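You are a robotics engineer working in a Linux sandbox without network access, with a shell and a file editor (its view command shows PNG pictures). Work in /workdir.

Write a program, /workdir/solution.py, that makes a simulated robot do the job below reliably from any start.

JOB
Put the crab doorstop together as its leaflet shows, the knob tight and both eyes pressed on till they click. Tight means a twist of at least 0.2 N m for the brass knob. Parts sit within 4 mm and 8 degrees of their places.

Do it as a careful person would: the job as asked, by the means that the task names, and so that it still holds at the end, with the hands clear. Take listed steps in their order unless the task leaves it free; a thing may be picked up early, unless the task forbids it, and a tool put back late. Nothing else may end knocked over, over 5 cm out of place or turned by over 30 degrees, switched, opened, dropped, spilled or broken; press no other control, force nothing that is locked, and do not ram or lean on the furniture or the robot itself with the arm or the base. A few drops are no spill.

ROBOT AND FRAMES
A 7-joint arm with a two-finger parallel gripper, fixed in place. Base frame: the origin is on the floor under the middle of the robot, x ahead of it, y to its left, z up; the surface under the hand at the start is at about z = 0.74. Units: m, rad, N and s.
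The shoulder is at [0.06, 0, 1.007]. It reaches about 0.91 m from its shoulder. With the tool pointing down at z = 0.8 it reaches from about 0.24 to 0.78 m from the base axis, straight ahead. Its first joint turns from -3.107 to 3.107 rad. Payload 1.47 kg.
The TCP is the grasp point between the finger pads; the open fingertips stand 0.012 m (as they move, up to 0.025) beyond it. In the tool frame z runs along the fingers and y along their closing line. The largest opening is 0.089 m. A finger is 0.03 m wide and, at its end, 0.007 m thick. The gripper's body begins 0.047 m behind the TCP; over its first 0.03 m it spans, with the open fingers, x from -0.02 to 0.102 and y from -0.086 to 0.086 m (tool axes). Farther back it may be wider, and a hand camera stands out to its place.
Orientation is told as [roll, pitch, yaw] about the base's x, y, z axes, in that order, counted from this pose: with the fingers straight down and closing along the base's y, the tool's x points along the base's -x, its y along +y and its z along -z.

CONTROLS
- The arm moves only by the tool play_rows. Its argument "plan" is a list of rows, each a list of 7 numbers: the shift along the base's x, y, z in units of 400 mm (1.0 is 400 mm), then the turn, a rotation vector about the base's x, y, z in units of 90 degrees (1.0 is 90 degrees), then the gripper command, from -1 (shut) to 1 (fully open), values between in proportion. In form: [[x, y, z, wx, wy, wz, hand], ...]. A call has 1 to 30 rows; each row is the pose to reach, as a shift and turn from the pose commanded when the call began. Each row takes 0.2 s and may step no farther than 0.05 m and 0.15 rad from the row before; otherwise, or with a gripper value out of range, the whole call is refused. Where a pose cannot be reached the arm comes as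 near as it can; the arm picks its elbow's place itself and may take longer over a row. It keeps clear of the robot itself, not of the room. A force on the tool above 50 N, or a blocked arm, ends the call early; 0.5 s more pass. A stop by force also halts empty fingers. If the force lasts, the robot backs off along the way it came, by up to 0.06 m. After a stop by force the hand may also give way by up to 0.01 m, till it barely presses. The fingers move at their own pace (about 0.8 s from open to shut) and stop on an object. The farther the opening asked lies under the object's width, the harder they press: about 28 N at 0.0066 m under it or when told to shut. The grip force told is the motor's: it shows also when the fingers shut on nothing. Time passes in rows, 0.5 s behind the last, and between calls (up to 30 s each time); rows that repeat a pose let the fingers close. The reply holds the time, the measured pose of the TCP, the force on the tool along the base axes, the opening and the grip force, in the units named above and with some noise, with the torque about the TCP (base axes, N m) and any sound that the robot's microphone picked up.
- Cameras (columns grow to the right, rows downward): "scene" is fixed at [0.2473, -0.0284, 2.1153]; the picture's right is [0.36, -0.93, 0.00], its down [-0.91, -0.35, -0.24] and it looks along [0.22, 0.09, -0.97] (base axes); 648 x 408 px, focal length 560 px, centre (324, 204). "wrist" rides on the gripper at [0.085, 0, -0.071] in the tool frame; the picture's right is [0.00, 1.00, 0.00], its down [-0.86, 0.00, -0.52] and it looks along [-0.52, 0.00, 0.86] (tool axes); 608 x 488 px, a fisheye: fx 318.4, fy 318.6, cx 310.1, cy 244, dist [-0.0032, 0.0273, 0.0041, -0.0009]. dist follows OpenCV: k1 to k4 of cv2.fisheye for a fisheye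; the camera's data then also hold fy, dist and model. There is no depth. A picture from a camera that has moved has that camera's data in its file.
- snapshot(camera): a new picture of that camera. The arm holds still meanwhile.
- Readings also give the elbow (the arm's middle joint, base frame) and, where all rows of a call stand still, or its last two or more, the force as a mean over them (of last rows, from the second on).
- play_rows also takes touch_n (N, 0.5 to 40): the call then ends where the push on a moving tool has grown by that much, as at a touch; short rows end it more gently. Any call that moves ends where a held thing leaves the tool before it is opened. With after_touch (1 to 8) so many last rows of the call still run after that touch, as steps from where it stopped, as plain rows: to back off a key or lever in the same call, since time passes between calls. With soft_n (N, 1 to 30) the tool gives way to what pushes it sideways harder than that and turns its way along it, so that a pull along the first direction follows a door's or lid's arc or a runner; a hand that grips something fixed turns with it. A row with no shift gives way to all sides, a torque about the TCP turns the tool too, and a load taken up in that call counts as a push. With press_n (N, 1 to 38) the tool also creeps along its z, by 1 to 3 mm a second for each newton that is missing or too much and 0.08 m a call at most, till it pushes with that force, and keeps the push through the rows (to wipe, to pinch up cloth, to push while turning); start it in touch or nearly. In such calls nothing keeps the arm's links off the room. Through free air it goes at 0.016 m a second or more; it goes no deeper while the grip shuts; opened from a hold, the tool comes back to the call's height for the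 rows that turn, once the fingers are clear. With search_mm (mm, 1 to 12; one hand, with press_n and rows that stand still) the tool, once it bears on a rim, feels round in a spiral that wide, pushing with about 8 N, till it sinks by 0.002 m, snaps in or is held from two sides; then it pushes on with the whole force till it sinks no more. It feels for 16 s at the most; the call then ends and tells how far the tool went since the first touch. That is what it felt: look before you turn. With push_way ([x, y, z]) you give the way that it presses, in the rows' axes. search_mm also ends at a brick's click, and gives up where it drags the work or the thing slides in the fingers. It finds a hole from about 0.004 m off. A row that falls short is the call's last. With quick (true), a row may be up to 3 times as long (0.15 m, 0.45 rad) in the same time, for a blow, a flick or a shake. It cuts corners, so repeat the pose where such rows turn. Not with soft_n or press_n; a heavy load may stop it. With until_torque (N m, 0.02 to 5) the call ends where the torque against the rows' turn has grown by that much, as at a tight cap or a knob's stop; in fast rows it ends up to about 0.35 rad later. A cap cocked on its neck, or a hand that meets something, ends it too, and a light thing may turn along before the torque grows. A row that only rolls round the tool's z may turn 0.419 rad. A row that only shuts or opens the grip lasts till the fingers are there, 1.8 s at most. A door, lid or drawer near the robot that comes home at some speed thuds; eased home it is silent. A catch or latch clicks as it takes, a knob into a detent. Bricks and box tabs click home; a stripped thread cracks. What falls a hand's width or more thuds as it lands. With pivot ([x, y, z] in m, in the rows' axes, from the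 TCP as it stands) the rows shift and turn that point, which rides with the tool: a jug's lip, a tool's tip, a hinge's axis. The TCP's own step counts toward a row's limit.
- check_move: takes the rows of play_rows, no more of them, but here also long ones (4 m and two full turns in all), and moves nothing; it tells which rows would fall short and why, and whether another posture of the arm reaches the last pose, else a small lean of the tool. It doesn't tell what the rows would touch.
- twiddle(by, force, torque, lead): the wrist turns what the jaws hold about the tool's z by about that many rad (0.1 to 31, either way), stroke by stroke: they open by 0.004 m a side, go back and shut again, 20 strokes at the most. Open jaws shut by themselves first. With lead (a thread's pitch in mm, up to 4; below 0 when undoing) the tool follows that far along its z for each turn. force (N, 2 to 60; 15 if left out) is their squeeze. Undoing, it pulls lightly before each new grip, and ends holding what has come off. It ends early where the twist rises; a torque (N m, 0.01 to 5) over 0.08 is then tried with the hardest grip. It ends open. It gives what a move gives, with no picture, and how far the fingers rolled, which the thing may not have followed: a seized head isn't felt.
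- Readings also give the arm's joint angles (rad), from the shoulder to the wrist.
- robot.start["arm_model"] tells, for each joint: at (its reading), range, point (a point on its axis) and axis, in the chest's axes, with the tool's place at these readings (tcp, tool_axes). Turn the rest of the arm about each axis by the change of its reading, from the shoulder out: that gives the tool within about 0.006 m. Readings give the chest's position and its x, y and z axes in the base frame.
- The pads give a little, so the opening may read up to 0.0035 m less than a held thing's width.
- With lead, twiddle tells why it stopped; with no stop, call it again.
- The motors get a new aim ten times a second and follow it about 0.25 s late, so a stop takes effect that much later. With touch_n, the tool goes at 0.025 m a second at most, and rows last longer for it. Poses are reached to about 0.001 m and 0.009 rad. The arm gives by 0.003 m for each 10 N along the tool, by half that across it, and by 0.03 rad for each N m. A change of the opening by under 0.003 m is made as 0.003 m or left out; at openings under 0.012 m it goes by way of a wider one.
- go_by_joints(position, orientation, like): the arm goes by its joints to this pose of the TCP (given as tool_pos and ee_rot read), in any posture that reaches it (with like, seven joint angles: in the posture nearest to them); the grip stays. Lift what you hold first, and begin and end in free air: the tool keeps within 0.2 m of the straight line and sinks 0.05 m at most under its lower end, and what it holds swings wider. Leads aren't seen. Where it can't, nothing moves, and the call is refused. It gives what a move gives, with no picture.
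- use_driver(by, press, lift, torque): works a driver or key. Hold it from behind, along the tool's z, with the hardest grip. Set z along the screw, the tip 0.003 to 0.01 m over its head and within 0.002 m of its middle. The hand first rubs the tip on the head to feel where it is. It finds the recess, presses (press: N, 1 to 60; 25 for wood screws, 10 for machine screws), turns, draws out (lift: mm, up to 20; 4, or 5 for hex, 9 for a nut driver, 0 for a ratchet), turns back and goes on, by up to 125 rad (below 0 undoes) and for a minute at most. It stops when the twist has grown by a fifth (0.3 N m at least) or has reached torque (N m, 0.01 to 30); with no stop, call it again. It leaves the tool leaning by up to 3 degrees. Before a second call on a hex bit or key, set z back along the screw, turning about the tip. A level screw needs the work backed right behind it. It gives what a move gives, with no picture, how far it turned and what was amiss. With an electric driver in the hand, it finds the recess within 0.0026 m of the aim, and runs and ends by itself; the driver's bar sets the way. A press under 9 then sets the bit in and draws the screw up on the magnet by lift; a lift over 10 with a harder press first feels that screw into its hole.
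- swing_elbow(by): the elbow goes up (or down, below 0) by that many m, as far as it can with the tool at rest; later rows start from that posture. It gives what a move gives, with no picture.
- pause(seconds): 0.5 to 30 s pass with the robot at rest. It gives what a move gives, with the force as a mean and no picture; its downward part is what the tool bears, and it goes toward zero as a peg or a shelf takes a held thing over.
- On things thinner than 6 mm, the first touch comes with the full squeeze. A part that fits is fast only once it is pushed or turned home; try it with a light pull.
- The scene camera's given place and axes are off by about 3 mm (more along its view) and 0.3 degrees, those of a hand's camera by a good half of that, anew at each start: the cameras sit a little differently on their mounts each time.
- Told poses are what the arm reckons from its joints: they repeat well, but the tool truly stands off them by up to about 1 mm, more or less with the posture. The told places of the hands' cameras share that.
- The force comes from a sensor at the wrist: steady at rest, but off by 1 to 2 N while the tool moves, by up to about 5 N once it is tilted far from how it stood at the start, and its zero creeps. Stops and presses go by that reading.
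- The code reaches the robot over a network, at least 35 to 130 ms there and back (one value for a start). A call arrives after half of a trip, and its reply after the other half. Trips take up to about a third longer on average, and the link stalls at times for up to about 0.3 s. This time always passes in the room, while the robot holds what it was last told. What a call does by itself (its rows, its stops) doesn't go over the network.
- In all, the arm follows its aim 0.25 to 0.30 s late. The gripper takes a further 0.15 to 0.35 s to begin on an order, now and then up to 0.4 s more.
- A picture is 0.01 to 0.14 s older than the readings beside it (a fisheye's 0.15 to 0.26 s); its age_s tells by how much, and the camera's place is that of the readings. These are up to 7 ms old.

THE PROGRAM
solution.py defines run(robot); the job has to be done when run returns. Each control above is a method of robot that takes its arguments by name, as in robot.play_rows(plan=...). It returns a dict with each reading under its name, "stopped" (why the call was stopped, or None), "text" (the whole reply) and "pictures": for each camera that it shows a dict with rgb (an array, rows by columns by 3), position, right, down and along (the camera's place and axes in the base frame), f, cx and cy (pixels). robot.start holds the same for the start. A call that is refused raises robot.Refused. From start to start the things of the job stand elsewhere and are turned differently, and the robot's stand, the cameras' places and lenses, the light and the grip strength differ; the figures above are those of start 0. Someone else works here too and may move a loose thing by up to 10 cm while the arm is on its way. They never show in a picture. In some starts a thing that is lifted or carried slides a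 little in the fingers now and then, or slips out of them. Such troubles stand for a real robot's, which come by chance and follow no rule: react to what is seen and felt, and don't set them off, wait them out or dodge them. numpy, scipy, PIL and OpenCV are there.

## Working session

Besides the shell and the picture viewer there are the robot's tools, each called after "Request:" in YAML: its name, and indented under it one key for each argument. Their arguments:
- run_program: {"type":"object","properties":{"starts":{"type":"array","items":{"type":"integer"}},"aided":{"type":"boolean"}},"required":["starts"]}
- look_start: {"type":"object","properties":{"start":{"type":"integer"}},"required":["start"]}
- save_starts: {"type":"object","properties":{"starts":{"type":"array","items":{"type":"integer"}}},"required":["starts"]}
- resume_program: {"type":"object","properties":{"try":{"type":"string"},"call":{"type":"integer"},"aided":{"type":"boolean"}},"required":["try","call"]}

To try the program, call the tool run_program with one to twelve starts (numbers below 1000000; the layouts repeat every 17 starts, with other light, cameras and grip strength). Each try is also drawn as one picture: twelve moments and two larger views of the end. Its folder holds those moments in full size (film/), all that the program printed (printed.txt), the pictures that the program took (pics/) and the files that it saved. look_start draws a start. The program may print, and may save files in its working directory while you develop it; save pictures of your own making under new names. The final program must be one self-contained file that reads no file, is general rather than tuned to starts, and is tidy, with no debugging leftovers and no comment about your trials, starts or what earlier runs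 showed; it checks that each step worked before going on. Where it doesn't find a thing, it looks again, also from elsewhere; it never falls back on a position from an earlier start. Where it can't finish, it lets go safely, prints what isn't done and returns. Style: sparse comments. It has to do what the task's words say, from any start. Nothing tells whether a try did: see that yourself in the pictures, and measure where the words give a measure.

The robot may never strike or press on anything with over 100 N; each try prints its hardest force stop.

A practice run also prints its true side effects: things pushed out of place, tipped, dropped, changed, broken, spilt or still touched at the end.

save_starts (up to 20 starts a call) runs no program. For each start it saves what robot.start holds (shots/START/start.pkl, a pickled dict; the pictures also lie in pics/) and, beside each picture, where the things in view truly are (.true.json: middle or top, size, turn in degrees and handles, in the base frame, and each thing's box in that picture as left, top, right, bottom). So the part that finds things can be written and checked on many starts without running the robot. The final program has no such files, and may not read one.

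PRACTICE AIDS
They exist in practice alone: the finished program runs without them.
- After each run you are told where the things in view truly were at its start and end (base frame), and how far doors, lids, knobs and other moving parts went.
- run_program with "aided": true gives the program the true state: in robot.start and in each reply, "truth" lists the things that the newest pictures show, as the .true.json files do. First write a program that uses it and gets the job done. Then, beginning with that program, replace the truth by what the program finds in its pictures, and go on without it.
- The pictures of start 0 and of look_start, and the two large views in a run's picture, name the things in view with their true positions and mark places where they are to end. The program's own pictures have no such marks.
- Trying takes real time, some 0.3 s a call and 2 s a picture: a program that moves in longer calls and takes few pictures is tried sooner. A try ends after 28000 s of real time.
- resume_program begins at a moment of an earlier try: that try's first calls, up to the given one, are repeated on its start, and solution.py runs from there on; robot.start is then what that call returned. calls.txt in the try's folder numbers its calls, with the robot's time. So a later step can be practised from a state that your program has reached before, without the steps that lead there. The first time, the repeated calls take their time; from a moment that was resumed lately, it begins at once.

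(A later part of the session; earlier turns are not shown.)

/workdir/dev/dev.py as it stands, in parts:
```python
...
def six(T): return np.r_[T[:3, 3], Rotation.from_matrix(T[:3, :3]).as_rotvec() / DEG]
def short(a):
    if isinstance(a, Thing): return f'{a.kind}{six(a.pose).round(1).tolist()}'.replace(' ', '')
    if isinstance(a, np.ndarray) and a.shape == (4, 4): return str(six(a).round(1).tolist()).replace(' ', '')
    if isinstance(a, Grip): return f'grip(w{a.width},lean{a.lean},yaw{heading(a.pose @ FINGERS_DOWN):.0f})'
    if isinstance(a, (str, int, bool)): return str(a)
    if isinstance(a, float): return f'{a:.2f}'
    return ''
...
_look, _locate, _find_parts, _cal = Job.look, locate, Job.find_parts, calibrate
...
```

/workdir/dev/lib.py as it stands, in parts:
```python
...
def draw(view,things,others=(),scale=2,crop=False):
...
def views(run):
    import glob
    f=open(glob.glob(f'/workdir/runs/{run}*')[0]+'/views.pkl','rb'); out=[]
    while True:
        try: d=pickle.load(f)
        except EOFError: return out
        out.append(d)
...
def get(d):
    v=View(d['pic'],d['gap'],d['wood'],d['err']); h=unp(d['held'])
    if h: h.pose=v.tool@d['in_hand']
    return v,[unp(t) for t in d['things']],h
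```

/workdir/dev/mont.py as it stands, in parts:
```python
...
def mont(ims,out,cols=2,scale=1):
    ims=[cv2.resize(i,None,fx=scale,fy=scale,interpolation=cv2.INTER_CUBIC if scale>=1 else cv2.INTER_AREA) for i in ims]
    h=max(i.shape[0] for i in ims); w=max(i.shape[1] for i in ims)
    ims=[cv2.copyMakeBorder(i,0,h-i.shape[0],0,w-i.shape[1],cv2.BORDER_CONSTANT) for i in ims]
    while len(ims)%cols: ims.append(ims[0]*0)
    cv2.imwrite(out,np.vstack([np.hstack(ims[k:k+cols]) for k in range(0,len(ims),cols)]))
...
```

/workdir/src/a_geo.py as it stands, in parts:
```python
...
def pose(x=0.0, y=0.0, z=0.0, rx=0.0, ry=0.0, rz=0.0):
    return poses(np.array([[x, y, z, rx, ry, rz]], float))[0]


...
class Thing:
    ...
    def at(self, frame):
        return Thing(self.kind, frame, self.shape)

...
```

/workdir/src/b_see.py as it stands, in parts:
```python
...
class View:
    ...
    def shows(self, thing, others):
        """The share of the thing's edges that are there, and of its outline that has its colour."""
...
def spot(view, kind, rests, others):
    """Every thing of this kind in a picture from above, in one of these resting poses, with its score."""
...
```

Request:
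run_program:
  starts: [0,1,3]
  aided: true

```text
start 0: the program ran to its end; ended at 483 s after 332 calls; force stops 0; side effects: none; picture: runs/012_start0/film.png
truly, at the start (base frame, m): walking leg middle [0.557, 0.413, 0.775], turned -163.0 degrees; swimming paddle middle [0.569, 0.38, 0.769], turned -163.0 degrees; walking leg middle [0.578, 0.346, 0.775], turned -163.0 degrees; pincer middle [0.579, 0.31, 0.778], turned -163.0 degrees; walking leg middle [0.598, 0.279, 0.775], turned -163.0 degrees; walking leg middle [0.569, -0.148, 0.775], turned -155.0 degrees; pincer middle [0.575, -0.183, 0.778], turned -155.0 degrees; walking leg middle [0.598, -0.211, 0.775], turned -155.0 degrees; walking leg middle [0.613, -0.243, 0.775], turned -155.0 degrees; swimming paddle middle [0.629, -0.274, 0.769], turned -155.0 degrees; carapace middle [0.728, 0.292, 0.752], turned -89.0 degrees; brass knob middle [0.732, -0.178, 0.751], turned -108.0 degrees; crab eye middle [0.771, -0.275, 0.752], turned -86.0 degrees; crab eye middle [0.726, -0.299, 0.752], turned -117.0 degrees; peg board middle [0.588, -0.216, 0.755], turned -65.0 degrees; crab belly middle [0.72, 0.04, 0.775], turned -90.0 degrees
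truly, at the end (base frame, m): walking leg middle [0.703, 0.148, 0.769], turned 87.0 degrees; swimming paddle middle [0.569, 0.38, 0.769], turned -163.0 degrees; walking leg middle [0.661, 0.136, 0.769], turned 115.0 degrees; pincer middle [0.579, 0.31, 0.778], turned -163.0 degrees; walking leg middle [0.641, 0.21, 0.747], turned -171.0 degrees; walking leg middle [0.588, -0.155, 0.776], turned -158.0 degrees; pincer middle [0.575, -0.183, 0.778], turned -155.0 degrees; walking leg middle [0.66, -0.051, 0.769], turned -115.0 degrees; walking leg middle [0.702, -0.063, 0.769], turned -89.0 degrees; swimming paddle middle [0.629, -0.274, 0.769], turned -155.0 degrees; carapace middle [0.728, 0.292, 0.752], turned -89.0 degrees; brass knob middle [0.732, -0.178, 0.751], turned -108.0 degrees; crab eye middle [0.771, -0.275, 0.752], turned -86.0 degrees; crab eye middle [0.726, -0.299, 0.752], turned -117.0 degrees; crab belly middle [0.7, 0.042, 0.775], turned -90.0 degrees; crab leaflet middle [0.911, 0.036, 0.873], turned -86.0 degrees
Stopped: the hand cannot get at the walking leg. Not fitted: walking leg, walking leg, swimming paddle, swimming paddle, pincer, pincer, carapace, brass knob, eye, eye

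start 1: the program ran to its end; ended at 804 s after 379 calls; force stops 0; side effects: none; picture: runs/012_start1/film.png
truly, at the start (base frame, m): walking leg middle [0.461, 0.309, 0.775], turned -151.0 degrees; swimming paddle middle [0.479, 0.279, 0.769], turned -151.0 degrees; walking leg middle [0.495, 0.248, 0.775], turned -151.0 degrees; pincer middle [0.504, 0.213, 0.778], turned -151.0 degrees; walking leg middle [0.529, 0.187, 0.775], turned -151.0 degrees; walking leg middle [0.541, -0.156, 0.775], turned 176.0 degrees; pincer middle [0.529, -0.19, 0.778], turned 176.0 degrees; walking leg middle [0.536, -0.225, 0.775], turned 176.0 degrees; walking leg middle [0.534, -0.26, 0.775], turned 176.0 degrees; swimming paddle middle [0.533, -0.295, 0.769], turned 176.0 degrees; carapace middle [0.744, 0.349, 0.752], turned -101.0 degrees; brass knob middle [0.777, -0.082, 0.751], turned -106.0 degrees; crab eye middle [0.806, -0.251, 0.752], turned -83.0 degrees; crab eye middle [0.7, -0.309, 0.752], turned -87.0 degrees; peg board middle [0.526, -0.225, 0.755], turned -94.0 degrees
truly, at the end (base frame, m): walking leg middle [0.708, -0.122, 0.782], turned -13.0 degrees; swimming paddle middle [0.674, -0.161, 0.784], turned -48.0 degrees; walking leg middle [0.712, -0.083, 0.773], turned 9.0 degrees; pincer middle [0.646, -0.01, 0.773], turned 74.0 degrees; walking leg middle [0.691, -0.044, 0.771], turned 37.0 degrees; walking leg middle [0.508, -0.084, 0.776], turned 169.0 degrees; pincer middle [0.536, -0.034, 0.773], turned 131.0 degrees; walking leg middle [0.506, -0.125, 0.786], turned -166.0 degrees; walking leg middle [0.529, -0.162, 0.794], turned -140.0 degrees; swimming paddle middle [0.571, -0.181, 0.793], turned -112.0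 degrees; carapace middle [0.61, -0.098, 0.796], turned -169.0 degrees; brass knob middle [0.61, -0.092, 0.82], turned -50.0 degrees; crab eye middle [0.806, -0.251, 0.752], turned -83.0 degrees; crab eye middle [0.7, -0.309, 0.752], turned -87.0 degrees; crab belly middle [0.609, -0.1, 0.786], turned -168.0 degrees; crab leaflet middle [0.912, -0.003, 0.873], turned -90.0 degrees
Stopped: no walking leg is to be seen. Not fitted: walking leg, walking leg, brass knob, eye, eye

start 3: the program ran to its end; ended at 256 s after 153 calls; force stops 0; side effects: none; picture: runs/012_start3/film.png
truly, at the start (base frame, m): walking leg middle [0.524, 0.253, 0.775], turned -156.0 degrees; swimming paddle middle [0.539, 0.222, 0.769], turned -156.0 degrees; walking leg middle [0.552, 0.189, 0.775], turned -156.0 degrees; pincer middle [0.557, 0.153, 0.778], turned -156.0 degrees; walking leg middle [0.58, 0.125, 0.775], turned -156.0 degrees; walking leg middle [0.65, -0.119, 0.775], turned 158.0 degrees; pincer middle [0.628, -0.148, 0.778], turned 158.0 degrees; walking leg middle [0.624, -0.184, 0.775], turned 158.0 degrees; walking leg middle [0.61, -0.216, 0.775], turned 158.0 degrees; swimming paddle middle [0.598, -0.249, 0.769], turned 158.0 degrees; carapace middle [0.731, 0.314, 0.752], turned -91.0 degrees; brass knob middle [0.757, -0.197, 0.751], turned -88.0 degrees; crab eye middle [0.764, -0.143, 0.752], turned -121.0 degrees; crab eye middle [0.811, -0.274, 0.752], turned -75.0 degrees; peg board middle [0.614, -0.18, 0.755], turned -112.0 degrees
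truly, at the end (base frame, m): walking leg middle [0.524, 0.253, 0.775], turned -156.0 degrees; swimming paddle middle [0.539, 0.222, 0.769], turned -156.0 degrees; walking leg middle [0.552, 0.189, 0.775], turned -156.0 degrees; pincer middle [0.557, 0.153, 0.778], turned -156.0 degrees; walking leg middle [0.58, 0.125, 0.775], turned -156.0 degrees; walking leg middle [0.592, -0.016, 0.761], turned -180.0 degrees; pincer middle [0.628, -0.148, 0.778], turned 158.0 degrees; walking leg middle [0.624, -0.184, 0.775], turned 158.0 degrees; walking leg middle [0.61, -0.216, 0.775], turned 158.0 degrees; swimming paddle middle [0.598, -0.249, 0.769], turned 158.0 degrees; carapace middle [0.731, 0.314, 0.752], turned -91.0 degrees; brass knob middle [0.757, -0.197, 0.751], turned -88.0 degrees; crab eye middle [0.764, -0.143, 0.752], turned -121.0 degrees; crab eye middle [0.811, -0.274, 0.752], turned -75.0 degrees; peg board middle [0.542, 0.185, 0.755], turned -66.0 degrees; green pane middle [0.575, 0.49, 0.795], turned 0.0 degrees
Stopped: the walking leg is not where it was. Not fitted: walking leg, walking leg, walking leg, walking leg, walking leg, walking leg, swimming paddle, swimming paddle, pincer, pincer, carapace, brass knob, eye, eye
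```

```bash
cd /workdir; cat > dev/s.sh <<'E'
#!/bin/bash
# summary of a run's traces
for d in /workdir/runs/$1*; do echo "== $(basename $d)"; grep -E "TROUBLE|Traceback|Error|shift|slide_belly|stand_up|J7|heard|cpu|out of reach|left the|leaves" $d/trace.txt | cut -c1-${2:-170} | head -${3:-30}; tail -2 $d/printed.txt | cut -c1-200; done
E
chmod +x dev/s.sh; dev/s.sh 012
```

```text
== 012_start0
[ 21    36]   TROUBLE the belly has moved
[ 42    71]  slide_belly [699.9,40.2,-0.0,-0.0,0.0,-90.1]
[ 62   107]   play_rows {} z 126.3 F [-0.2 -0.2  0.4] Tz 0.0 gap 0.0 stopped in row 5: the held thing left the tool
[ 62   107]   TROUBLE the arm stopped: stopped in row 5: the held thing left the tool; the commanded pose is now the measured one
[ 75   124]  slide_belly [697.7,42.3,0.3,0.0,-0.0,-90.0]
[ 97   157]   play_rows {} z 125.1 F [-0.1  0.3  0.2] Tz 0.0 gap 0.0 stopped in row 8: the held thing left the tool
[ 97   157]   TROUBLE the arm stopped: stopped in row 8: the held thing left the tool; the commanded pose is now the measured one
[186   286]  shift leg[677.4,230.0,8.2,-8.6,121.8,-121.6] [699.9,42.2,0.1,-0.0,0.0,-90.3]
[186   286]   TROUBLE the hand cannot get at the walking leg
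[216   329]  shift leg[677.4,230.0,8.2,-8.6,121.8,-121.6] [699.5,43.0,0.3,-0.0,-0.0,-90.2]
[216   329]   TROUBLE the hand cannot get at the walking leg
[245   367]  shift leg[677.4,230.0,8.2,-8.6,121.8,-121.6] [699.6,42.9,0.5,0.0,-0.0,-90.2]
[245   367]   TROUBLE the hand cannot get at the walking leg
[274   406]  shift leg[677.4,230.0,8.2,-8.6,121.8,-121.6] [699.6,42.5,0.4,-0.0,-0.0,-90.2]
[274   406]   TROUBLE the hand cannot get at the walking leg
[303   445]  shift leg[677.4,230.0,8.2,-8.6,121.8,-121.6] [699.5,42.6,0.4,0.0,-0.0,-90.3]
[303   445]   TROUBLE the hand cannot get at the walking leg
[332   483]  shift leg[677.4,230.0,8.2,-8.6,121.8,-121.6] [699.7,42.7,0.5,0.0,-0.0,-90.2]
[332   483]   TROUBLE the hand cannot get at the walking leg
[332   483] cpu 40
Stopped: the hand cannot get at the walking leg. Not fitted: walking leg, walking leg, swimming paddle, swimming paddle, pincer, pincer, carapace, brass knob, eye, eye
== 012_start1
[ 21    34]  slide_belly [694.7,25.1,0.0,0.0,0.0,-90.0]
[ 51    86]  shift knob[777.2,-82.2,-0.0,0.0,0.0,-0.9] [698.2,29.4,0.0,0.0,0.0,-88.9]
[253   409]  shift knob[741.8,-129.6,0.1,0.2,0.0,-0.8] [698.0,29.7,-0.2,0.0,0.0,-88.9]
[286   656]   TROUBLE the brass knob does not run on its thread
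[289   662]   play_rows {} z 202.1 F [ 0.   0.5 -0.2] Tz -0.01 gap 0.0 stopped in row 15: the held thing left the tool
[289   662]   TROUBLE the arm stopped: stopped in row 15: the held thing left the tool; the commanded pose is now the measured one
[310   693]  shift knob[699.4,507.7,15.5,82.1,43.6,43.6] [610.1,-94.9,-0.7,-0.1,-0.1,-169.6]
[310   693]   TROUBLE the hand cannot get at the brass knob
[339   742]  TROUBLE no walking leg is to be seen
[350   757]   TROUBLE the crab is not where it was
[379   803]  TROUBLE no walking leg is to be seen
[379   803] cpu 48
Stopped: no walking leg is to be seen. Not fitted: walking leg, walking leg, brass knob, eye, eye
== 012_start3
[ 21    36]  slide_belly [705.0,44.8,0.0,0.0,-0.0,-90.1]
[ 64   105]  TROUBLE the walking leg does not go on
[ 93   151]   TROUBLE the walking leg is not where it was
[108   177]   TROUBLE the walking leg is not where it was
[123   204]   TROUBLE the walking leg is not where it was
[138   230]   TROUBLE the walking leg is not where it was
[153   256]   TROUBLE the walking leg is not where it was
[153   256] cpu 48
Stopped: the walking leg is not where it was. Not fitted: walking leg, walking leg, walking leg, walking leg, walking leg, walking leg, swimming paddle, swimming paddle, pincer, pincer, carapace, bras
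```

```bash
cd /workdir; cat runs/012_start0/trace.txt | cut -c1-230 | head -62
```

```text
[  1     3] go_by_joints {'position': [0.45, 0.0, 1.0], 'orientation': [0.0, 0.0, 3.141592653589793], 'like': [0, -0.3, 0, 1.9, 0, 1.3, 0]} z 259.7 F [0.2 0.  0. ] Tz 0.0 gap 0.0889 
[  1     3] recover
[  3     5]  begin
[ 21    36]   mount error [ 0.49 -0.19 -2.75  0.04 -0.06  0.19] belly [718.49  39.16  -0.    -0.    -0.   -90.05]
[ 21    36]   TROUBLE the belly has moved
[ 21    36] recover
[ 24    39]  begin
[ 42    71]   mount error [ 0.5  -2.14 -2.65 -0.03 -0.11  0.16] belly [719.86  40.23  -0.    -0.     0.   -90.06]
[ 42    71]   found belly[719.9,40.2,-0.0,-0.0,0.0,-90.1] leaflet[814.0,29.7,0.0,0.0,0.0,4.0] board[614.4,357.9,0.0,-0.0,-0.0,-163.0] board[632.6,-194.0,0.0,-0.0,-0.0,-155.1] leg[634.8,291.3,22.0,0.0,0.0,-161.4] leg[632.4,-194.2,2
[ 42    71] mount leg
[ 42    71]  best_belly_place
[ 42    71]   -> [699.9,40.2,-0.0,-0.0,0.0,-90.1]
[ 42    71]  slide_belly [699.9,40.2,-0.0,-0.0,0.0,-90.1]
[ 42    71]   pick belly[719.9,40.2,-0.0,-0.0,0.0,-90.1] grip(w8,lean0,yaw-90)
[ 45    83]    v12 pick belly[720.4,40.1,0.2,-0.0,-0.0,-90.1] d [ 0.15  0.59  0.18  0.01 -0.02 -0.04] shows [0.84 0.97] 237
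[ 47    86]    play_rows {'touch_n': 6} z 70.2 F [0.  0.  0.2] Tz 0.01 gap 0.0217 
[ 53    94]   v13 track_crab belly[703.5,41.8,0.2,-0.0,0.0,-90.0] d [-0.09  1.45  0.16 -0.   -0.   -0.14] shows [0.85 0.97] 241
[ 53    94]  pick leg[603.3,-130.3,22.0,-0.0,-0.0,-154.6] grip(w12,lean0,yaw0)
[ 56    98]   v14 pick leg[603.7,-131.0,21.9,-0.0,-0.0,-155.3] d [-0.01  0.8  -0.05  0.   -0.   -0.71] shows [1.   0.86] 11
[ 60   104]   play_rows {'touch_n': 6} z 45.8 F [0.  0.2 0.2] Tz 0.0 gap 0.0217 
[ 61   105]  lower [59.0,-23.0,16.0,0.0,0.0,-25.0]
[ 62   107]   play_rows {} z 126.3 F [-0.2 -0.2  0.4] Tz 0.0 gap 0.0 stopped in row 5: the held thing left the tool
[ 62   107]   TROUBLE the arm stopped: stopped in row 5: the held thing left the tool; the commanded pose is now the measured one
[ 62   107] recover
[ 66   113]  survey
[ 75   124]   v16 track_crab belly[702.7,42.3,0.3,0.0,-0.0,-90.0] d [-0.44 -0.82  0.29  0.   -0.   -0.02] shows [0.85 0.99] 236
[ 75   124]   found belly[702.7,42.3,0.3,0.0,-0.0,-90.0] leaflet[818.1,30.2,0.0,0.0,0.0,3.5] board[614.4,357.9,0.0,-0.0,-0.0,-163.0] board[632.6,-194.0,0.0,-0.0,-0.0,-155.1] leg[634.8,291.3,22.0,0.0,0.0,-161.4] leg[632.4,-194.2,22
[ 75   124] mount leg
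[ 75   124]  best_belly_place
[ 75   124]   -> [697.7,42.3,0.3,0.0,-0.0,-90.0]
[ 75   124]  slide_belly [697.7,42.3,0.3,0.0,-0.0,-90.0]
[ 75   124]   pick belly[702.7,42.3,0.3,0.0,-0.0,-90.0] grip(w8,lean0,yaw-90)
[ 78   130]    v18 pick belly[703.2,42.0,0.2,-0.0,0.0,-90.0] d [ 0.26  0.53 -0.11 -0.03 -0.01  0.01] shows [0.84 0.97] 240
[ 82   135]    play_rows {'touch_n': 6} z 71.3 F [-0.2  0.1  0.3] Tz 0.01 gap 0.0217 
[ 88   142]   v19 track_crab belly[700.3,42.6,0.1,-0.0,-0.0,-90.3] d [-0.52 -0.1   0.15 -0.   -0.   -0.35] shows [0.87 0.98] 238
[ 88   142]  pick leg[634.8,291.3,22.0,0.0,0.0,-161.4] grip(w12,lean0,yaw0)
[ 91   147]   v20 pick leg[635.5,291.6,22.0,-0.0,-0.0,-162.1] d [-0.7  -0.08 -0.05  0.   -0.   -0.65] shows [1.  0.9] 16
[ 95   154]   play_rows {'touch_n': 6} z 46.9 F [0.  0.  0.4] Tz 0.0 gap 0.0217 
[ 96   155]  lower [-59.0,-23.0,16.0,-0.0,-0.0,-155.0]
[ 97   157]   play_rows {} z 125.1 F [-0.1  0.3  0.2] Tz 0.0 gap 0.0 stopped in row 8: the held thing left the tool
[ 97   157]   TROUBLE the arm stopped: stopped in row 8: the held thing left the tool; the commanded pose is now the measured one
[ 97   157] recover
[101   163]  survey
[110   173]   v22 track_crab belly[699.6,42.9,0.2,0.0,-0.0,-90.3] d [-0.35 -0.66  0.23  0.   -0.   -0.04] shows [0.9  0.99] 236
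[110   173]   found belly[699.6,42.9,0.2,0.0,-0.0,-90.3] leaflet[818.0,30.7,0.0,0.0,0.0,3.5] board[614.4,357.9,0.0,-0.0,-0.0,-163.0] board[632.6,-194.0,0.0,-0.0,-0.0,-155.1] leg[632.4,-194.2,22.0,0.0,-0.0,-155.2] leg[647.4,-225.2,
[110   173] mount leg
[110   173]  best_belly_place
[110   173]   -> [699.6,42.9,0.2,0.0,-0.0,-90.3]
[110   173]  pick leg[632.4,-194.2,22.0,0.0,-0.0,-155.2] grip(w12,lean0,yaw0)
[113   181]   v24 pick leg[633.3,-194.4,21.9,-0.0,-0.0,-155.2] d [-0.81  0.54 -0.06 -0.   -0.    0.06] shows [1.   0.85] 11
[117   187]   play_rows {'touch_n': 6} z 47.0 F [0.  0.  0.1] Tz 0.0 gap 0.0213 
[118   188]  lower [59.0,-23.0,16.0,0.0,0.0,-25.0]
[121   192]   v25 track_held leg[676.2,-15.9,44.7,-0.2,-0.2,-115.5] d [-0.7  -0.18  0.95  0.   -0.08  0.12] shows [0.97 0.8 ] 29
[121   192]   v25 track_crab belly[700.0,42.7,0.0,-0.0,0.0,-90.3] d [ 0.22  0.35  0.01 -0.    0.    0.01] shows [0.91 0.99] 152
[125   199]   play_rows {'touch_n': 5} z 41.6 F [ 0.1 -0.1  0.3] Tz 0.01 gap 0.0119 
[125   199]   -> -0.66
[127   201]  confirm leg[676.5,-16.3,15.3,-0.3,-0.2,-115.1] [59.0,-23.0,16.0,0.0,0.0,-25.0]
[129   202]   v26 confirm leg[676.4,-16.8,14.5,-1.2,-1.7,-115.1] d [ 0.51  0.15 -0.83  0.67 -1.34 -0.04] shows [1.  0.9] 18
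[129   202] mount leg
[129   202]  pick leg[647.4,-225.2,22.0,-0.0,-0.0,-154.3] grip(w12,lean0,yaw0)
[132   206]   v27 pick leg[647.8,-226.2,21.9,-0.0,-0.0,-155.1] d [ 0.09  1.03 -0.05  0.   -0.   -0.85] shows [0.94 0.84] 16
[136   212]   play_rows {'touch_n': 6} z 46.3 F [0.  0.  0.1] Tz 0.01 gap 0.0213 
```

```bash
cd /workdir; head -24 runs/012_start1/trace.txt | cut -c1-230; echo ...; grep -n -A32 "253   409" runs/012_start1/trace.txt | cut -c1-300 | tail -34;  echo; cat runs/012_start3/trace.txt | cut -c1-230 | head -44
```

```text
[  1     4] go_by_joints {'position': [0.45, 0.0, 1.0], 'orientation': [0.0, 0.0, 3.141592653589793], 'like': [0, -0.3, 0, 1.9, 0, 1.3, 0]} z 260.7 F [-0.1  0.4 -0.3] Tz 0.0 gap 0.0888 
[  1     4] recover
[  3     6]  begin
[ 21    34]   mount error [ 0.88 -0.29  1.76 -0.14 -0.11  0.08] belly [719.69  40.12   0.     0.     0.   -90.04]
[ 21    34]   found belly[719.7,40.1,0.0,0.0,0.0,-90.0] leaflet[821.1,2.1,0.0,0.0,0.0,-0.5] board[528.8,267.0,0.0,-0.0,-0.0,-150.8] board[574.7,-227.5,0.0,0.0,0.0,176.0] leg[529.0,267.2,22.0,-0.0,0.0,-150.5] leg[575.4,-227.5,22.0,
[ 21    34] mount leg
[ 21    34]  best_belly_place
[ 21    34]   -> [694.7,25.1,0.0,0.0,0.0,-90.0]
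[ 21    34]  slide_belly [694.7,25.1,0.0,0.0,0.0,-90.0]
[ 21    34]   pick belly[719.7,40.1,0.0,0.0,0.0,-90.0] grip(w8,lean0,yaw-90)
[ 24    46]    v6 pick belly[720.1,40.1,0.1,0.0,0.1,-90.0] d [ 0.03  0.41  0.11 -0.04  0.05 -0.01] shows [0.9  0.98] 234
[ 28    51]    play_rows {'touch_n': 6} z 70.8 F [-0.4  0.2 -0.1] Tz -0.01 gap 0.0225 
[ 34    60]   v7 track_crab belly[698.2,29.8,0.3,0.0,0.0,-88.9] d [ 0.    2.19  0.28 -0.    0.    0.73] shows [0.86 0.98] 233
[ 34    60]  pick leg[563.4,206.2,22.0,-0.0,0.0,-152.0] grip(w12,lean0,yaw0)
[ 37    64]   v8 pick leg[562.8,206.2,21.9,-0.0,-0.0,-151.5] d [ 0.47 -0.26 -0.09  0.   -0.    0.55] shows [1.   0.87] 17
[ 39    68]   play_rows {'touch_n': 6} z 46.5 F [0.  0.1 0.1] Tz 0.0 gap 0.0216 
[ 40    69]  lower [-59.0,-23.0,16.0,-0.0,-0.0,-155.0]
[ 43    75]   v9 track_held leg[675.1,89.0,45.1,0.0,-0.3,116.4] d [-0.02 -0.2   0.56 -0.01 -0.32 -0.02] shows [0.93 0.79] 30
[ 43    75]   v9 track_crab belly[698.2,29.4,0.0,0.0,0.0,-88.9] d [ 0.32 -0.07  0.03  0.    0.    0.02] shows [0.91 0.99] 120
[ 47    82]   play_rows {'touch_n': 5} z 40.4 F [0.  0.  2.3] Tz 0.01 gap 0.012 
[ 47    82]   -> -0.43
[ 49    84]  confirm leg[674.3,87.5,15.6,-0.0,0.1,116.1] [-59.0,-23.0,16.0,-0.0,-0.0,-155.0]
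[ 51    86]   v10 confirm leg[673.7,88.4,15.1,0.0,-0.4,116.2] d [ 0.98  0.17 -0.5  -0.32 -0.29  0.03] shows [1.   0.88] 21
[ 51    86] mount leg
...
144:[253   409]  shift knob[741.8,-129.6,0.1,0.2,0.0,-0.8] [698.0,29.7,-0.2,0.0,0.0,-88.9]
145:[253   409]   pick knob[741.8,-129.6,0.1,0.2,0.0,-0.8] grip(w31,lean7,yaw120)
146-[257   417]    v43 pick knob[742.0,-128.7,-0.1,0.2,0.1,-1.0] d [ 0.23  0.9  -0.18 -0.    0.01 -0.26] shows [0.71 0.96] 28
147-[260   422]    play_rows {'touch_n': 6} z 28.2 F [ 0.2 -0.2  0.2] Tz -0.01 gap 0.0424 
148-[261   424]   set_down [741.8,-141.6,0.0,0.0,0.0,-0.8]
149-[264   427]    v44 track_held knob[741.3,-142.0,25.3,0.3,-0.0,-0.6] d [ 0.55  0.13 -0.09  0.02 -0.04  0.01] shows [1.  0.8] 24
150-[265   430]    play_rows {'touch_n': 4} z 28.6 F [-0.1  0.9  2.4] Tz 0.0 gap 0.0319 
151-[267   433]  pick knob[742.3,-141.4,0.3,-0.2,-0.0,-0.6] grip(w31,lean0,yaw180)
152-[270   438]   v45 pick knob[742.6,-140.4,0.3,-0.2,-0.0,-0.5] d [ 0.25  0.98 -0.04  0.01 -0.    0.05] shows [0.89 0.89] 28
153-[274   444]   play_rows {'touch_n': 6} z 27.4 F [ 0.   0.3 -0.1] Tz 0.0 gap 0.0433 
154-[275   446]  lower [0.0,0.0,55.0,0.0,0.0,0.0]
155-[278   450]   v46 track_held knob[697.2,30.3,85.4,0.1,0.2,0.7] d [ 0.25  0.27  0.28 -0.03  0.03 -0.03] shows [0.94 0.73] 17
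156-[278   450]   v46 track_crab shell[698.3,29.8,30.1,0.0,0.0,-89.1] d [ 0.27  0.12  0.11 -0.    0.    0.02] shows [0.86 0.89] 130
157-[282   456]   play_rows {'touch_n': 5} z 90.1 F [0.6 0.5 0.5] Tz 0.02 gap 0.0309 stopped in row 12: touch
158-[282   456]   -> 8.41
159-[282   456]  tighten
160-[283   521]   twiddle {'by': 31, 'lead': 1.25, 'torque': 0.3} z 87.3 F [-0.2  0.3 -0.2] Tz 0.01 gap 0.0464 fingers rolled: 18.5 | strokes: 7
161-[284   585]   twiddle {'by': 20, 'lead': 1.25, 'torque': 0.3} z 83.0 F [ 0.   0.1 -0.3] Tz 0.0 gap 0.0451 fingers rolled: 15.882 | strokes: 6
162-[285   655]   twiddle {'by': -31, 'lead': -1.25, 'torque': 1} z 87.6 F [-0.1  0.2 -0.5] Tz 0.0 gap 0.0451 fingers rolled: -17.977 | strokes: 6
163-[286   656]   TROUBLE the brass knob does not run on its thread
164-[286   656] recover
165-[288   659]  survey
166-[289   662]   play_rows {} z 202.1 F [ 0.   0.5 -0.2] Tz -0.01 gap 0.0 stopped in row 15: the held thing left the tool
167-[289   662]   TROUBLE the arm stopped: stopped in row 15: the held thing left the tool; the commanded pose is now the measured one
168-[289   662] recover
169-[292   667]  survey
170-[301   678]   v48 track_crab shell[697.9,27.0,30.0,0.0,-0.0,-90.0] d [ 2.8  -0.46  0.01  0.   -0.   -0.9 ] shows [0.21 0.  ] 192
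171-[301   678]   v48 track_crab shell[686.2,31.2,29.9,0.0,0.0,-88.0] d [ -1.54 -12.14  -0.05   0.     0.     1.16] shows [0.2 0. ] 200
172-[310   693]   found belly[610.1,-94.9,-0.7,-0.1,-0.1,-169.6] leaflet[819.2,1.6,0.0,0.0,0.0,-0.5] board[528.8,267.0,0.0,-0.0,-0.0,-150.8] board[574.7,-227.5,0.0,0.0,0.0,176.0] eye[699.2,-308.3,0.0,0.0,0.0,0.2] eye[805.2,-250.7,-0.0,0.0,0.0,-0.2] knob[699.4,507.7,15.5,82.1,43.6,43.6]
173-[310   693] mount knob
174-[310   693]  shift knob[699.4,507.7,15.5,82.1,43.6,43.6] [610.1,-94.9,-0.7,-0.1,-0.1,-169.6]
175-[310   693]   TROUBLE the hand cannot get at the brass knob
176-[310   693] recover
177-[312   696]  survey

[  1     4] go_by_joints {'position': [0.45, 0.0, 1.0], 'orientation': [0.0, 0.0, 3.141592653589793], 'like': [0, -0.3, 0, 1.9, 0, 1.3, 0]} z 259.7 F [ 0.5  0.2 -0.2] Tz -0.01 gap 0.0888 
[  1     4] recover
[  3     6]  begin
[ 21    36]   mount error [ 0.67 -0.8   0.63 -0.23  0.14  0.09] belly [720.05  39.79   0.     0.    -0.   -90.08]
[ 21    36]   found belly[720.0,39.8,0.0,0.0,-0.0,-90.1] leaflet[817.4,-14.4,0.0,0.0,0.0,-4.0] board[659.2,-198.3,0.0,0.0,0.0,157.7] board[587.2,204.7,0.0,-0.0,-0.0,-156.5] leg[645.8,-230.6,22.0,-0.0,-0.0,157.9] leg[615.2,140.4,22
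[ 21    36] mount leg
[ 21    36]  best_belly_place
[ 21    36]   -> [705.0,44.8,0.0,0.0,-0.0,-90.1]
[ 21    36]  slide_belly [705.0,44.8,0.0,0.0,-0.0,-90.1]
[ 21    36]   pick belly[720.0,39.8,0.0,0.0,-0.0,-90.1] grip(w8,lean0,yaw-90)
[ 24    52]    v6 pick belly[720.4,39.6,0.1,-0.1,0.0,-90.1] d [ 0.22  0.37  0.14 -0.07 -0.01  0.  ] shows [0.85 0.98] 236
[ 26    56]    play_rows {'touch_n': 6} z 70.4 F [0.3 0.4 0. ] Tz -0.01 gap 0.0216 
[ 32    63]   v7 track_crab belly[709.0,42.2,-0.1,-0.0,0.0,-90.6] d [-0.36  0.65 -0.08 -0.   -0.   -0.19] shows [0.81 0.98] 235
[ 32    63]  pick leg[686.0,-133.3,22.0,0.0,-0.0,158.2] grip(w12,lean0,yaw0)
[ 35    67]   v8 pick leg[686.0,-134.0,21.9,0.0,-0.0,157.5] d [-0.32  0.67 -0.05 -0.   -0.   -0.71] shows [0.82 0.83] 11
[ 39    73]   play_rows {'touch_n': 6} z 45.7 F [0.1 0.1 0. ] Tz 0.0 gap 0.0216 
[ 40    75]  lower [59.0,-23.0,16.0,0.0,0.0,-25.0]
[ 43    80]   v9 track_held leg[685.9,-17.1,44.9,0.0,-0.3,-116.1] d [ 0.21 -0.07  0.04 -0.01 -0.21  0.16] shows [0.67 0.74] 30
[ 43    80]   v9 track_held leg[685.6,-17.9,43.3,-1.8,-1.5,-116.4] d [-0.23 -0.13  0.52 -0.09 -2.02  0.42] shows [1.   0.73] 30
[ 43    80]   v9 track_crab belly[708.7,42.3,-0.0,-0.0,0.0,-90.6] d [-0.11 -0.3  -0.03 -0.   -0.   -0.01] shows [0.88 0.99] 122
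[ 47    85]   play_rows {'touch_n': 5} z 49.2 F [-0.7 -0.3 -0.3] Tz 0.01 gap 0.012 stopped in row 7: touch
[ 47    85]   -> 9.15
[ 48    86]  lower [59.0,-23.0,16.0,0.0,0.0,-25.0]
[ 51    89]   v10 track_held leg[686.4,-15.7,45.4,0.2,-0.5,-115.2] d [-0.15 -0.11  0.09 -0.01  0.03  0.18] shows [1.   0.75] 30
[ 51    89]   v10 track_crab belly[709.0,42.3,-0.0,-0.0,-0.0,-90.6] d [-0.02  0.31 -0.01 -0.   -0.   -0.03] shows [0.87 0.99] 148
[ 55    94]   play_rows {'touch_n': 5} z 49.6 F [-0.7 -0.4  0.5] Tz 0.02 gap 0.012 stopped in row 7: touch
[ 55    94]   -> 9.52
[ 56    95]  lower [59.0,-23.0,16.0,0.0,0.0,-25.0]
[ 59    98]   v11 track_held leg[686.4,-16.2,44.9,-0.0,-0.2,-115.4] d [-0.18 -0.06  0.12 -0.01  0.04  0.11] shows [1.   0.78] 30
[ 59    98]   v11 track_crab belly[708.7,42.2,-0.1,-0.0,0.0,-90.6] d [ 0.12 -0.29 -0.07 -0.   -0.    0.03] shows [0.86 0.98] 147
[ 63   104]   play_rows {'touch_n': 5} z 49.5 F [-0.6 -0.5 -0.6] Tz 0.03 gap 0.012 stopped in row 8: touch
[ 63   104]   -> 9.06
[ 64   105]  TROUBLE the walking leg does not go on
[ 64   105] recover
[ 66   107]  survey
[ 75   118]   v13 track_crab belly[708.1,42.4,0.3,0.0,-0.0,-90.5] d [-0.24 -0.65  0.27  0.   -0.    0.08] shows [0.78 0.99] 227
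[ 84   132]   found belly[708.1,42.4,0.3,0.0,-0.0,-90.5] leaflet[815.9,-15.7,0.0,0.0,0.0,-4.0] board[659.2,-198.3,0.0,0.0,0.0,157.7] board[587.2,204.7,0.0,-0.0,-0.0,-156.5] leg[645.8,-230.6,22.0,-0.0,-0.0,157.9] leg[615.2,140.4,22
[ 84   132]  set_down [626.4,-16.2,1.5,16.5,-0.0,179.2]
[ 87   137]   v18 track_held leg[625.2,-15.6,28.8,16.0,0.3,179.2] d [-1.03 -0.08 -0.85 -0.    0.1   0.03] shows [0.72 0.92] 29
[ 87   137]   v18 track_held leg[626.0,-15.6,29.7,7.2,0.3,179.8] d [-1.65 -0.06  1.49 -0.03  5.69  0.  ] shows [0.86 0.95] 29
[ 88   140]   play_rows {'touch_n': 4} z 32.3 F [0.8 1.1 1.7] Tz 0.01 gap 0.012 
[ 90   142] mount leg
[ 90   142]  best_belly_place
[ 90   142]   -> [708.1,42.4,0.3,0.0,-0.0,-90.5]
```

```bash
cd /workdir
sed -n '45,56p' runs/012_start3/trace.txt | cut -c1-200; cd dev; cat > t5.py <<'E'
exec(open("lib.py").read())
ims=[]
for run,ks in (('012_start0',(21,23)),('012_start3',(19,8))):
    V=views(run)
    for k in ks:
        v,things,held=get(V[k]); ims.append(draw(v,[t for t in things if t.kind in ('leg','board')],things,2)[100:860,100:1100])
        print([(t['centre'],t['yaw'],t['tilt']) for t in V[k]['truth'] if t['name']=='walking leg'])
mont(ims,'../v/a.png',2,0.8)
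for k in range(6):
    v,things,held=get(views('012_start0')[k]); 
    print(k,[(t['centre'],t['yaw']) for t in views('012_start0')[k]['truth'] if t['name']=='crab belly'])
E
python t5.py
```

```text
[ 90   142]  pick leg[556.5,274.8,1.5,-14.1,-3.3,-153.1] grip(w12,lean8,yaw0)
[ 93   151]   v19 pick leg[556.5,274.8,1.5,-14.1,-3.3,-153.1] d [-0.  0. -0. -0. -0.  0.] shows [0. 0.] 2
[ 93   151]   v19 pick leg[556.5,274.8,1.5,-14.1,-3.3,-153.1] d [-0.  0. -0. -0. -0.  0.] shows [0. 0.] 2
[ 93   151]   TROUBLE the walking leg is not where it was
[ 93   151] recover
[ 96   155]  survey
[105   167]   v21 track_crab belly[708.2,42.4,0.2,0.0,-0.0,-90.5] d [ 0.01  0.09  0.25  0.   -0.   -0.  ] shows [0.85 0.99] 226
[105   167]   found belly[708.2,42.4,0.2,0.0,-0.0,-90.5] leaflet[815.9,-15.3,0.0,0.0,0.0,-4.0] board[659.2,-198.3,0.0,0.0,0.0,157.7] board[587.2,204.7,0.0,-0.0,-0.0,-156.5] leg[627.1,-16.1,1.1,-17.0,0
[105   167] mount leg
[105   167]  best_belly_place
[105   167]   -> [708.2,42.4,0.2,0.0,-0.0,-90.5]
[105   167]  pick leg[555.5,267.4,1.5,-14.5,-2.8,-157.4] grip(w12,lean8,yaw0)
[([0.557, 0.413, 0.775], -163.0, 0), ([0.578, 0.346, 0.775], -163.0, 0), ([0.641, 0.21, 0.747], -171.0, 90), ([0.581, -0.147, 0.78], -155.0, 11), ([0.598, -0.211, 0.775], -155.0, 0), ([0.613, -0.243, 0.775], -155.0, 0)]
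[([0.557, 0.413, 0.775], -163.0, 0), ([0.578, 0.346, 0.775], -163.0, 0), ([0.641, 0.21, 0.747], -171.0, 90), ([0.581, -0.147, 0.78], -155.0, 11), ([0.598, -0.211, 0.775], -155.0, 0), ([0.613, -0.243, 0.775], -155.0, 0)]
[([0.524, 0.253, 0.775], -156.0, 0), ([0.552, 0.189, 0.775], -156.0, 0), ([0.58, 0.125, 0.775], -156.0, 0), ([0.592, -0.016, 0.761], -180.0, 10), ([0.624, -0.184, 0.775], 158.0, 0), ([0.61, -0.216, 0.775], 158.0, 0)]
[([0.524, 0.253, 0.775], -156.0, 0), ([0.552, 0.189, 0.775], -156.0, 0), ([0.58, 0.125, 0.775], -156.0, 0), ([0.65, -0.119, 0.775], 158.0, 0), ([0.624, -0.184, 0.775], 158.0, 0), ([0.61, -0.216, 0.775], 158.0, 0)]
0 [([0.72, 0.04, 0.775], -90.0)]
1 [([0.72, 0.04, 0.775], -90.0)]
2 []
3 [([0.72, 0.04, 0.775], -90.0)]
4 [([0.72, 0.04, 0.775], -90.0)]
5 [([0.72, 0.04, 0.775], -90.0)]
```

View /workdir/v/a.png

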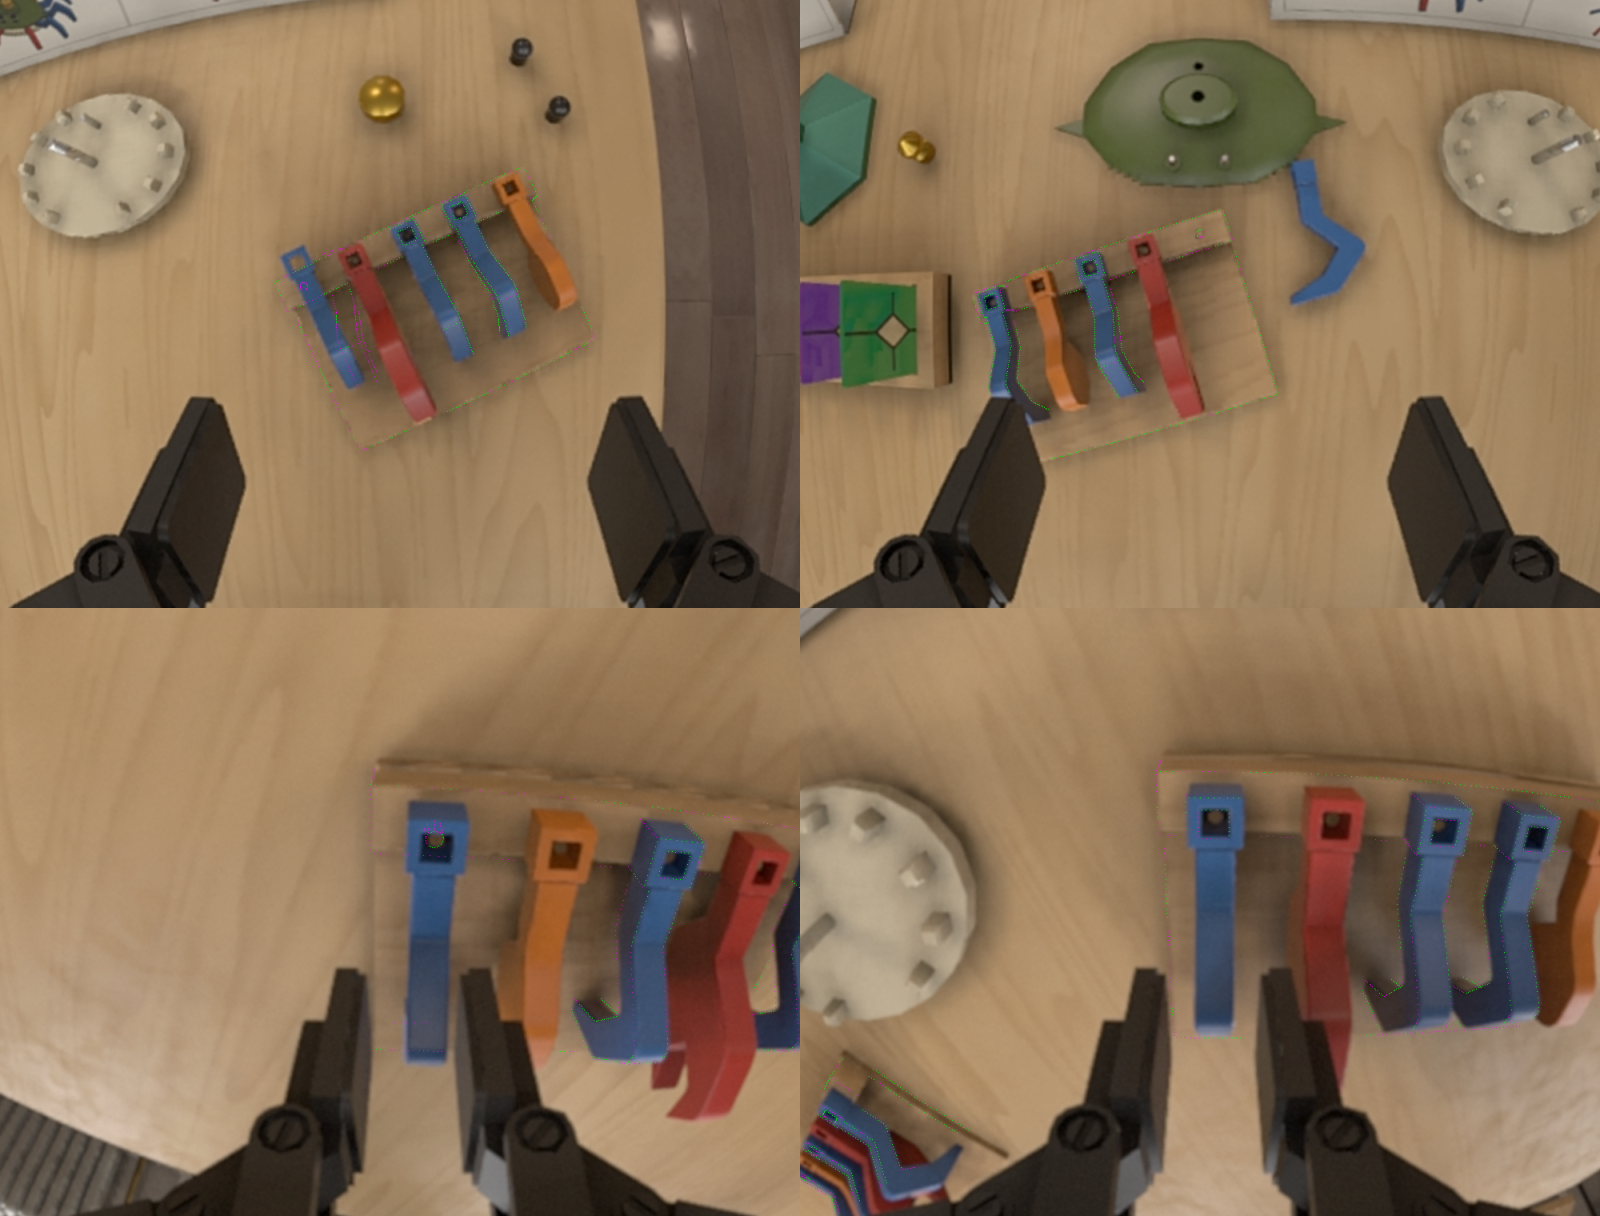

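```bash
cd /workdir/dev; cat > t6.py <<'E'
exec(open("lib.py").read())
V=views('012_start0')
for o in (0,6):
    vs=[get(d)[0] for d in V[o:o+6]]
    hits=[h for v in vs[:3] for h in spot(v,'belly',[pose()],[])]
    print([(round(h[0],2),short(h[1])) for h in hits])
    b=max(hits,key=lambda h:h[0])[1]
    e,p=_cal(vs,b); print(six(e),six(p))
    for v in vs: v.frame=v.told@e
    b=b.at(p); print([np.round(v.shows(b,[]),2) for v in vs])
    for v in vs: print('  ',short(_locate(v,b,[],(3,3,.3,.01,.01,2))),V[o+vs.index(v)]['pic']['age_s'])
    if o==0: mont([draw(v,[b],[],2,True) for v in vs[3:]],'../v/a.png',3,0.8)
E
python t6.py
```

```text
[(1.19, 'belly[715.6,37.8,-0.0,-0.0,-0.0,-90.1]'), (1.16, 'belly[716.0,40.4,-0.0,-0.0,0.0,-89.8]'), (1.15, 'belly[717.4,42.0,-0.0,0.0,0.0,-89.8]')]
[ 0.49 -0.19 -2.75  0.04 -0.06  0.19] [718.49  39.16  -0.    -0.    -0.   -90.05]
[array([0.88, 0.96]), array([0.79, 0.99]), array([0.86, 0.97]), array([0.46, 0.99]), array([0.74, 0.99]), array([0.39, 0.99])]
   belly[718.4,39.6,-0.3,-0.0,-0.0,-90.1] 0.219
   belly[717.7,39.8,0.1,-0.0,-0.0,-90.0] 0.213
   belly[718.0,39.8,0.1,-0.0,-0.0,-90.1] 0.238
   belly[720.0,40.9,0.2,-0.0,0.0,-90.1] 0.235
   belly[718.5,39.8,0.3,-0.0,-0.0,-90.0] 0.244
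   belly[720.4,39.1,0.1,-0.0,0.0,-90.1] 0.219
[(1.17, 'belly[715.9,38.2,-0.0,-0.0,-0.0,-90.1]'), (1.17, 'belly[716.2,40.6,-0.0,-0.0,0.0,-89.8]'), (1.16, 'belly[717.4,42.3,-0.0,0.0,0.0,-89.8]')]
[ 0.5  -2.14 -2.65 -0.03 -0.11  0.16] [719.86  40.23  -0.    -0.     0.   -90.06]
[array([0.88, 0.99]), array([0.82, 0.99]), array([0.86, 0.97]), array([0.84, 0.99]), array([0.78, 0.99]), array([0.84, 0.99])]
   belly[719.7,39.9,-0.2,-0.0,-0.0,-90.1] 0.225
   belly[719.4,40.4,0.1,0.0,-0.0,-90.0] 0.223
   belly[719.6,40.6,-0.0,0.0,-0.0,-90.1] 0.228
   belly[719.9,40.1,-0.0,-0.0,0.0,-90.1] 0.218
   belly[720.3,40.1,-0.0,0.0,-0.0,-90.0] 0.217
   belly[719.9,40.4,0.2,-0.0,0.0,-90.1] 0.226
```

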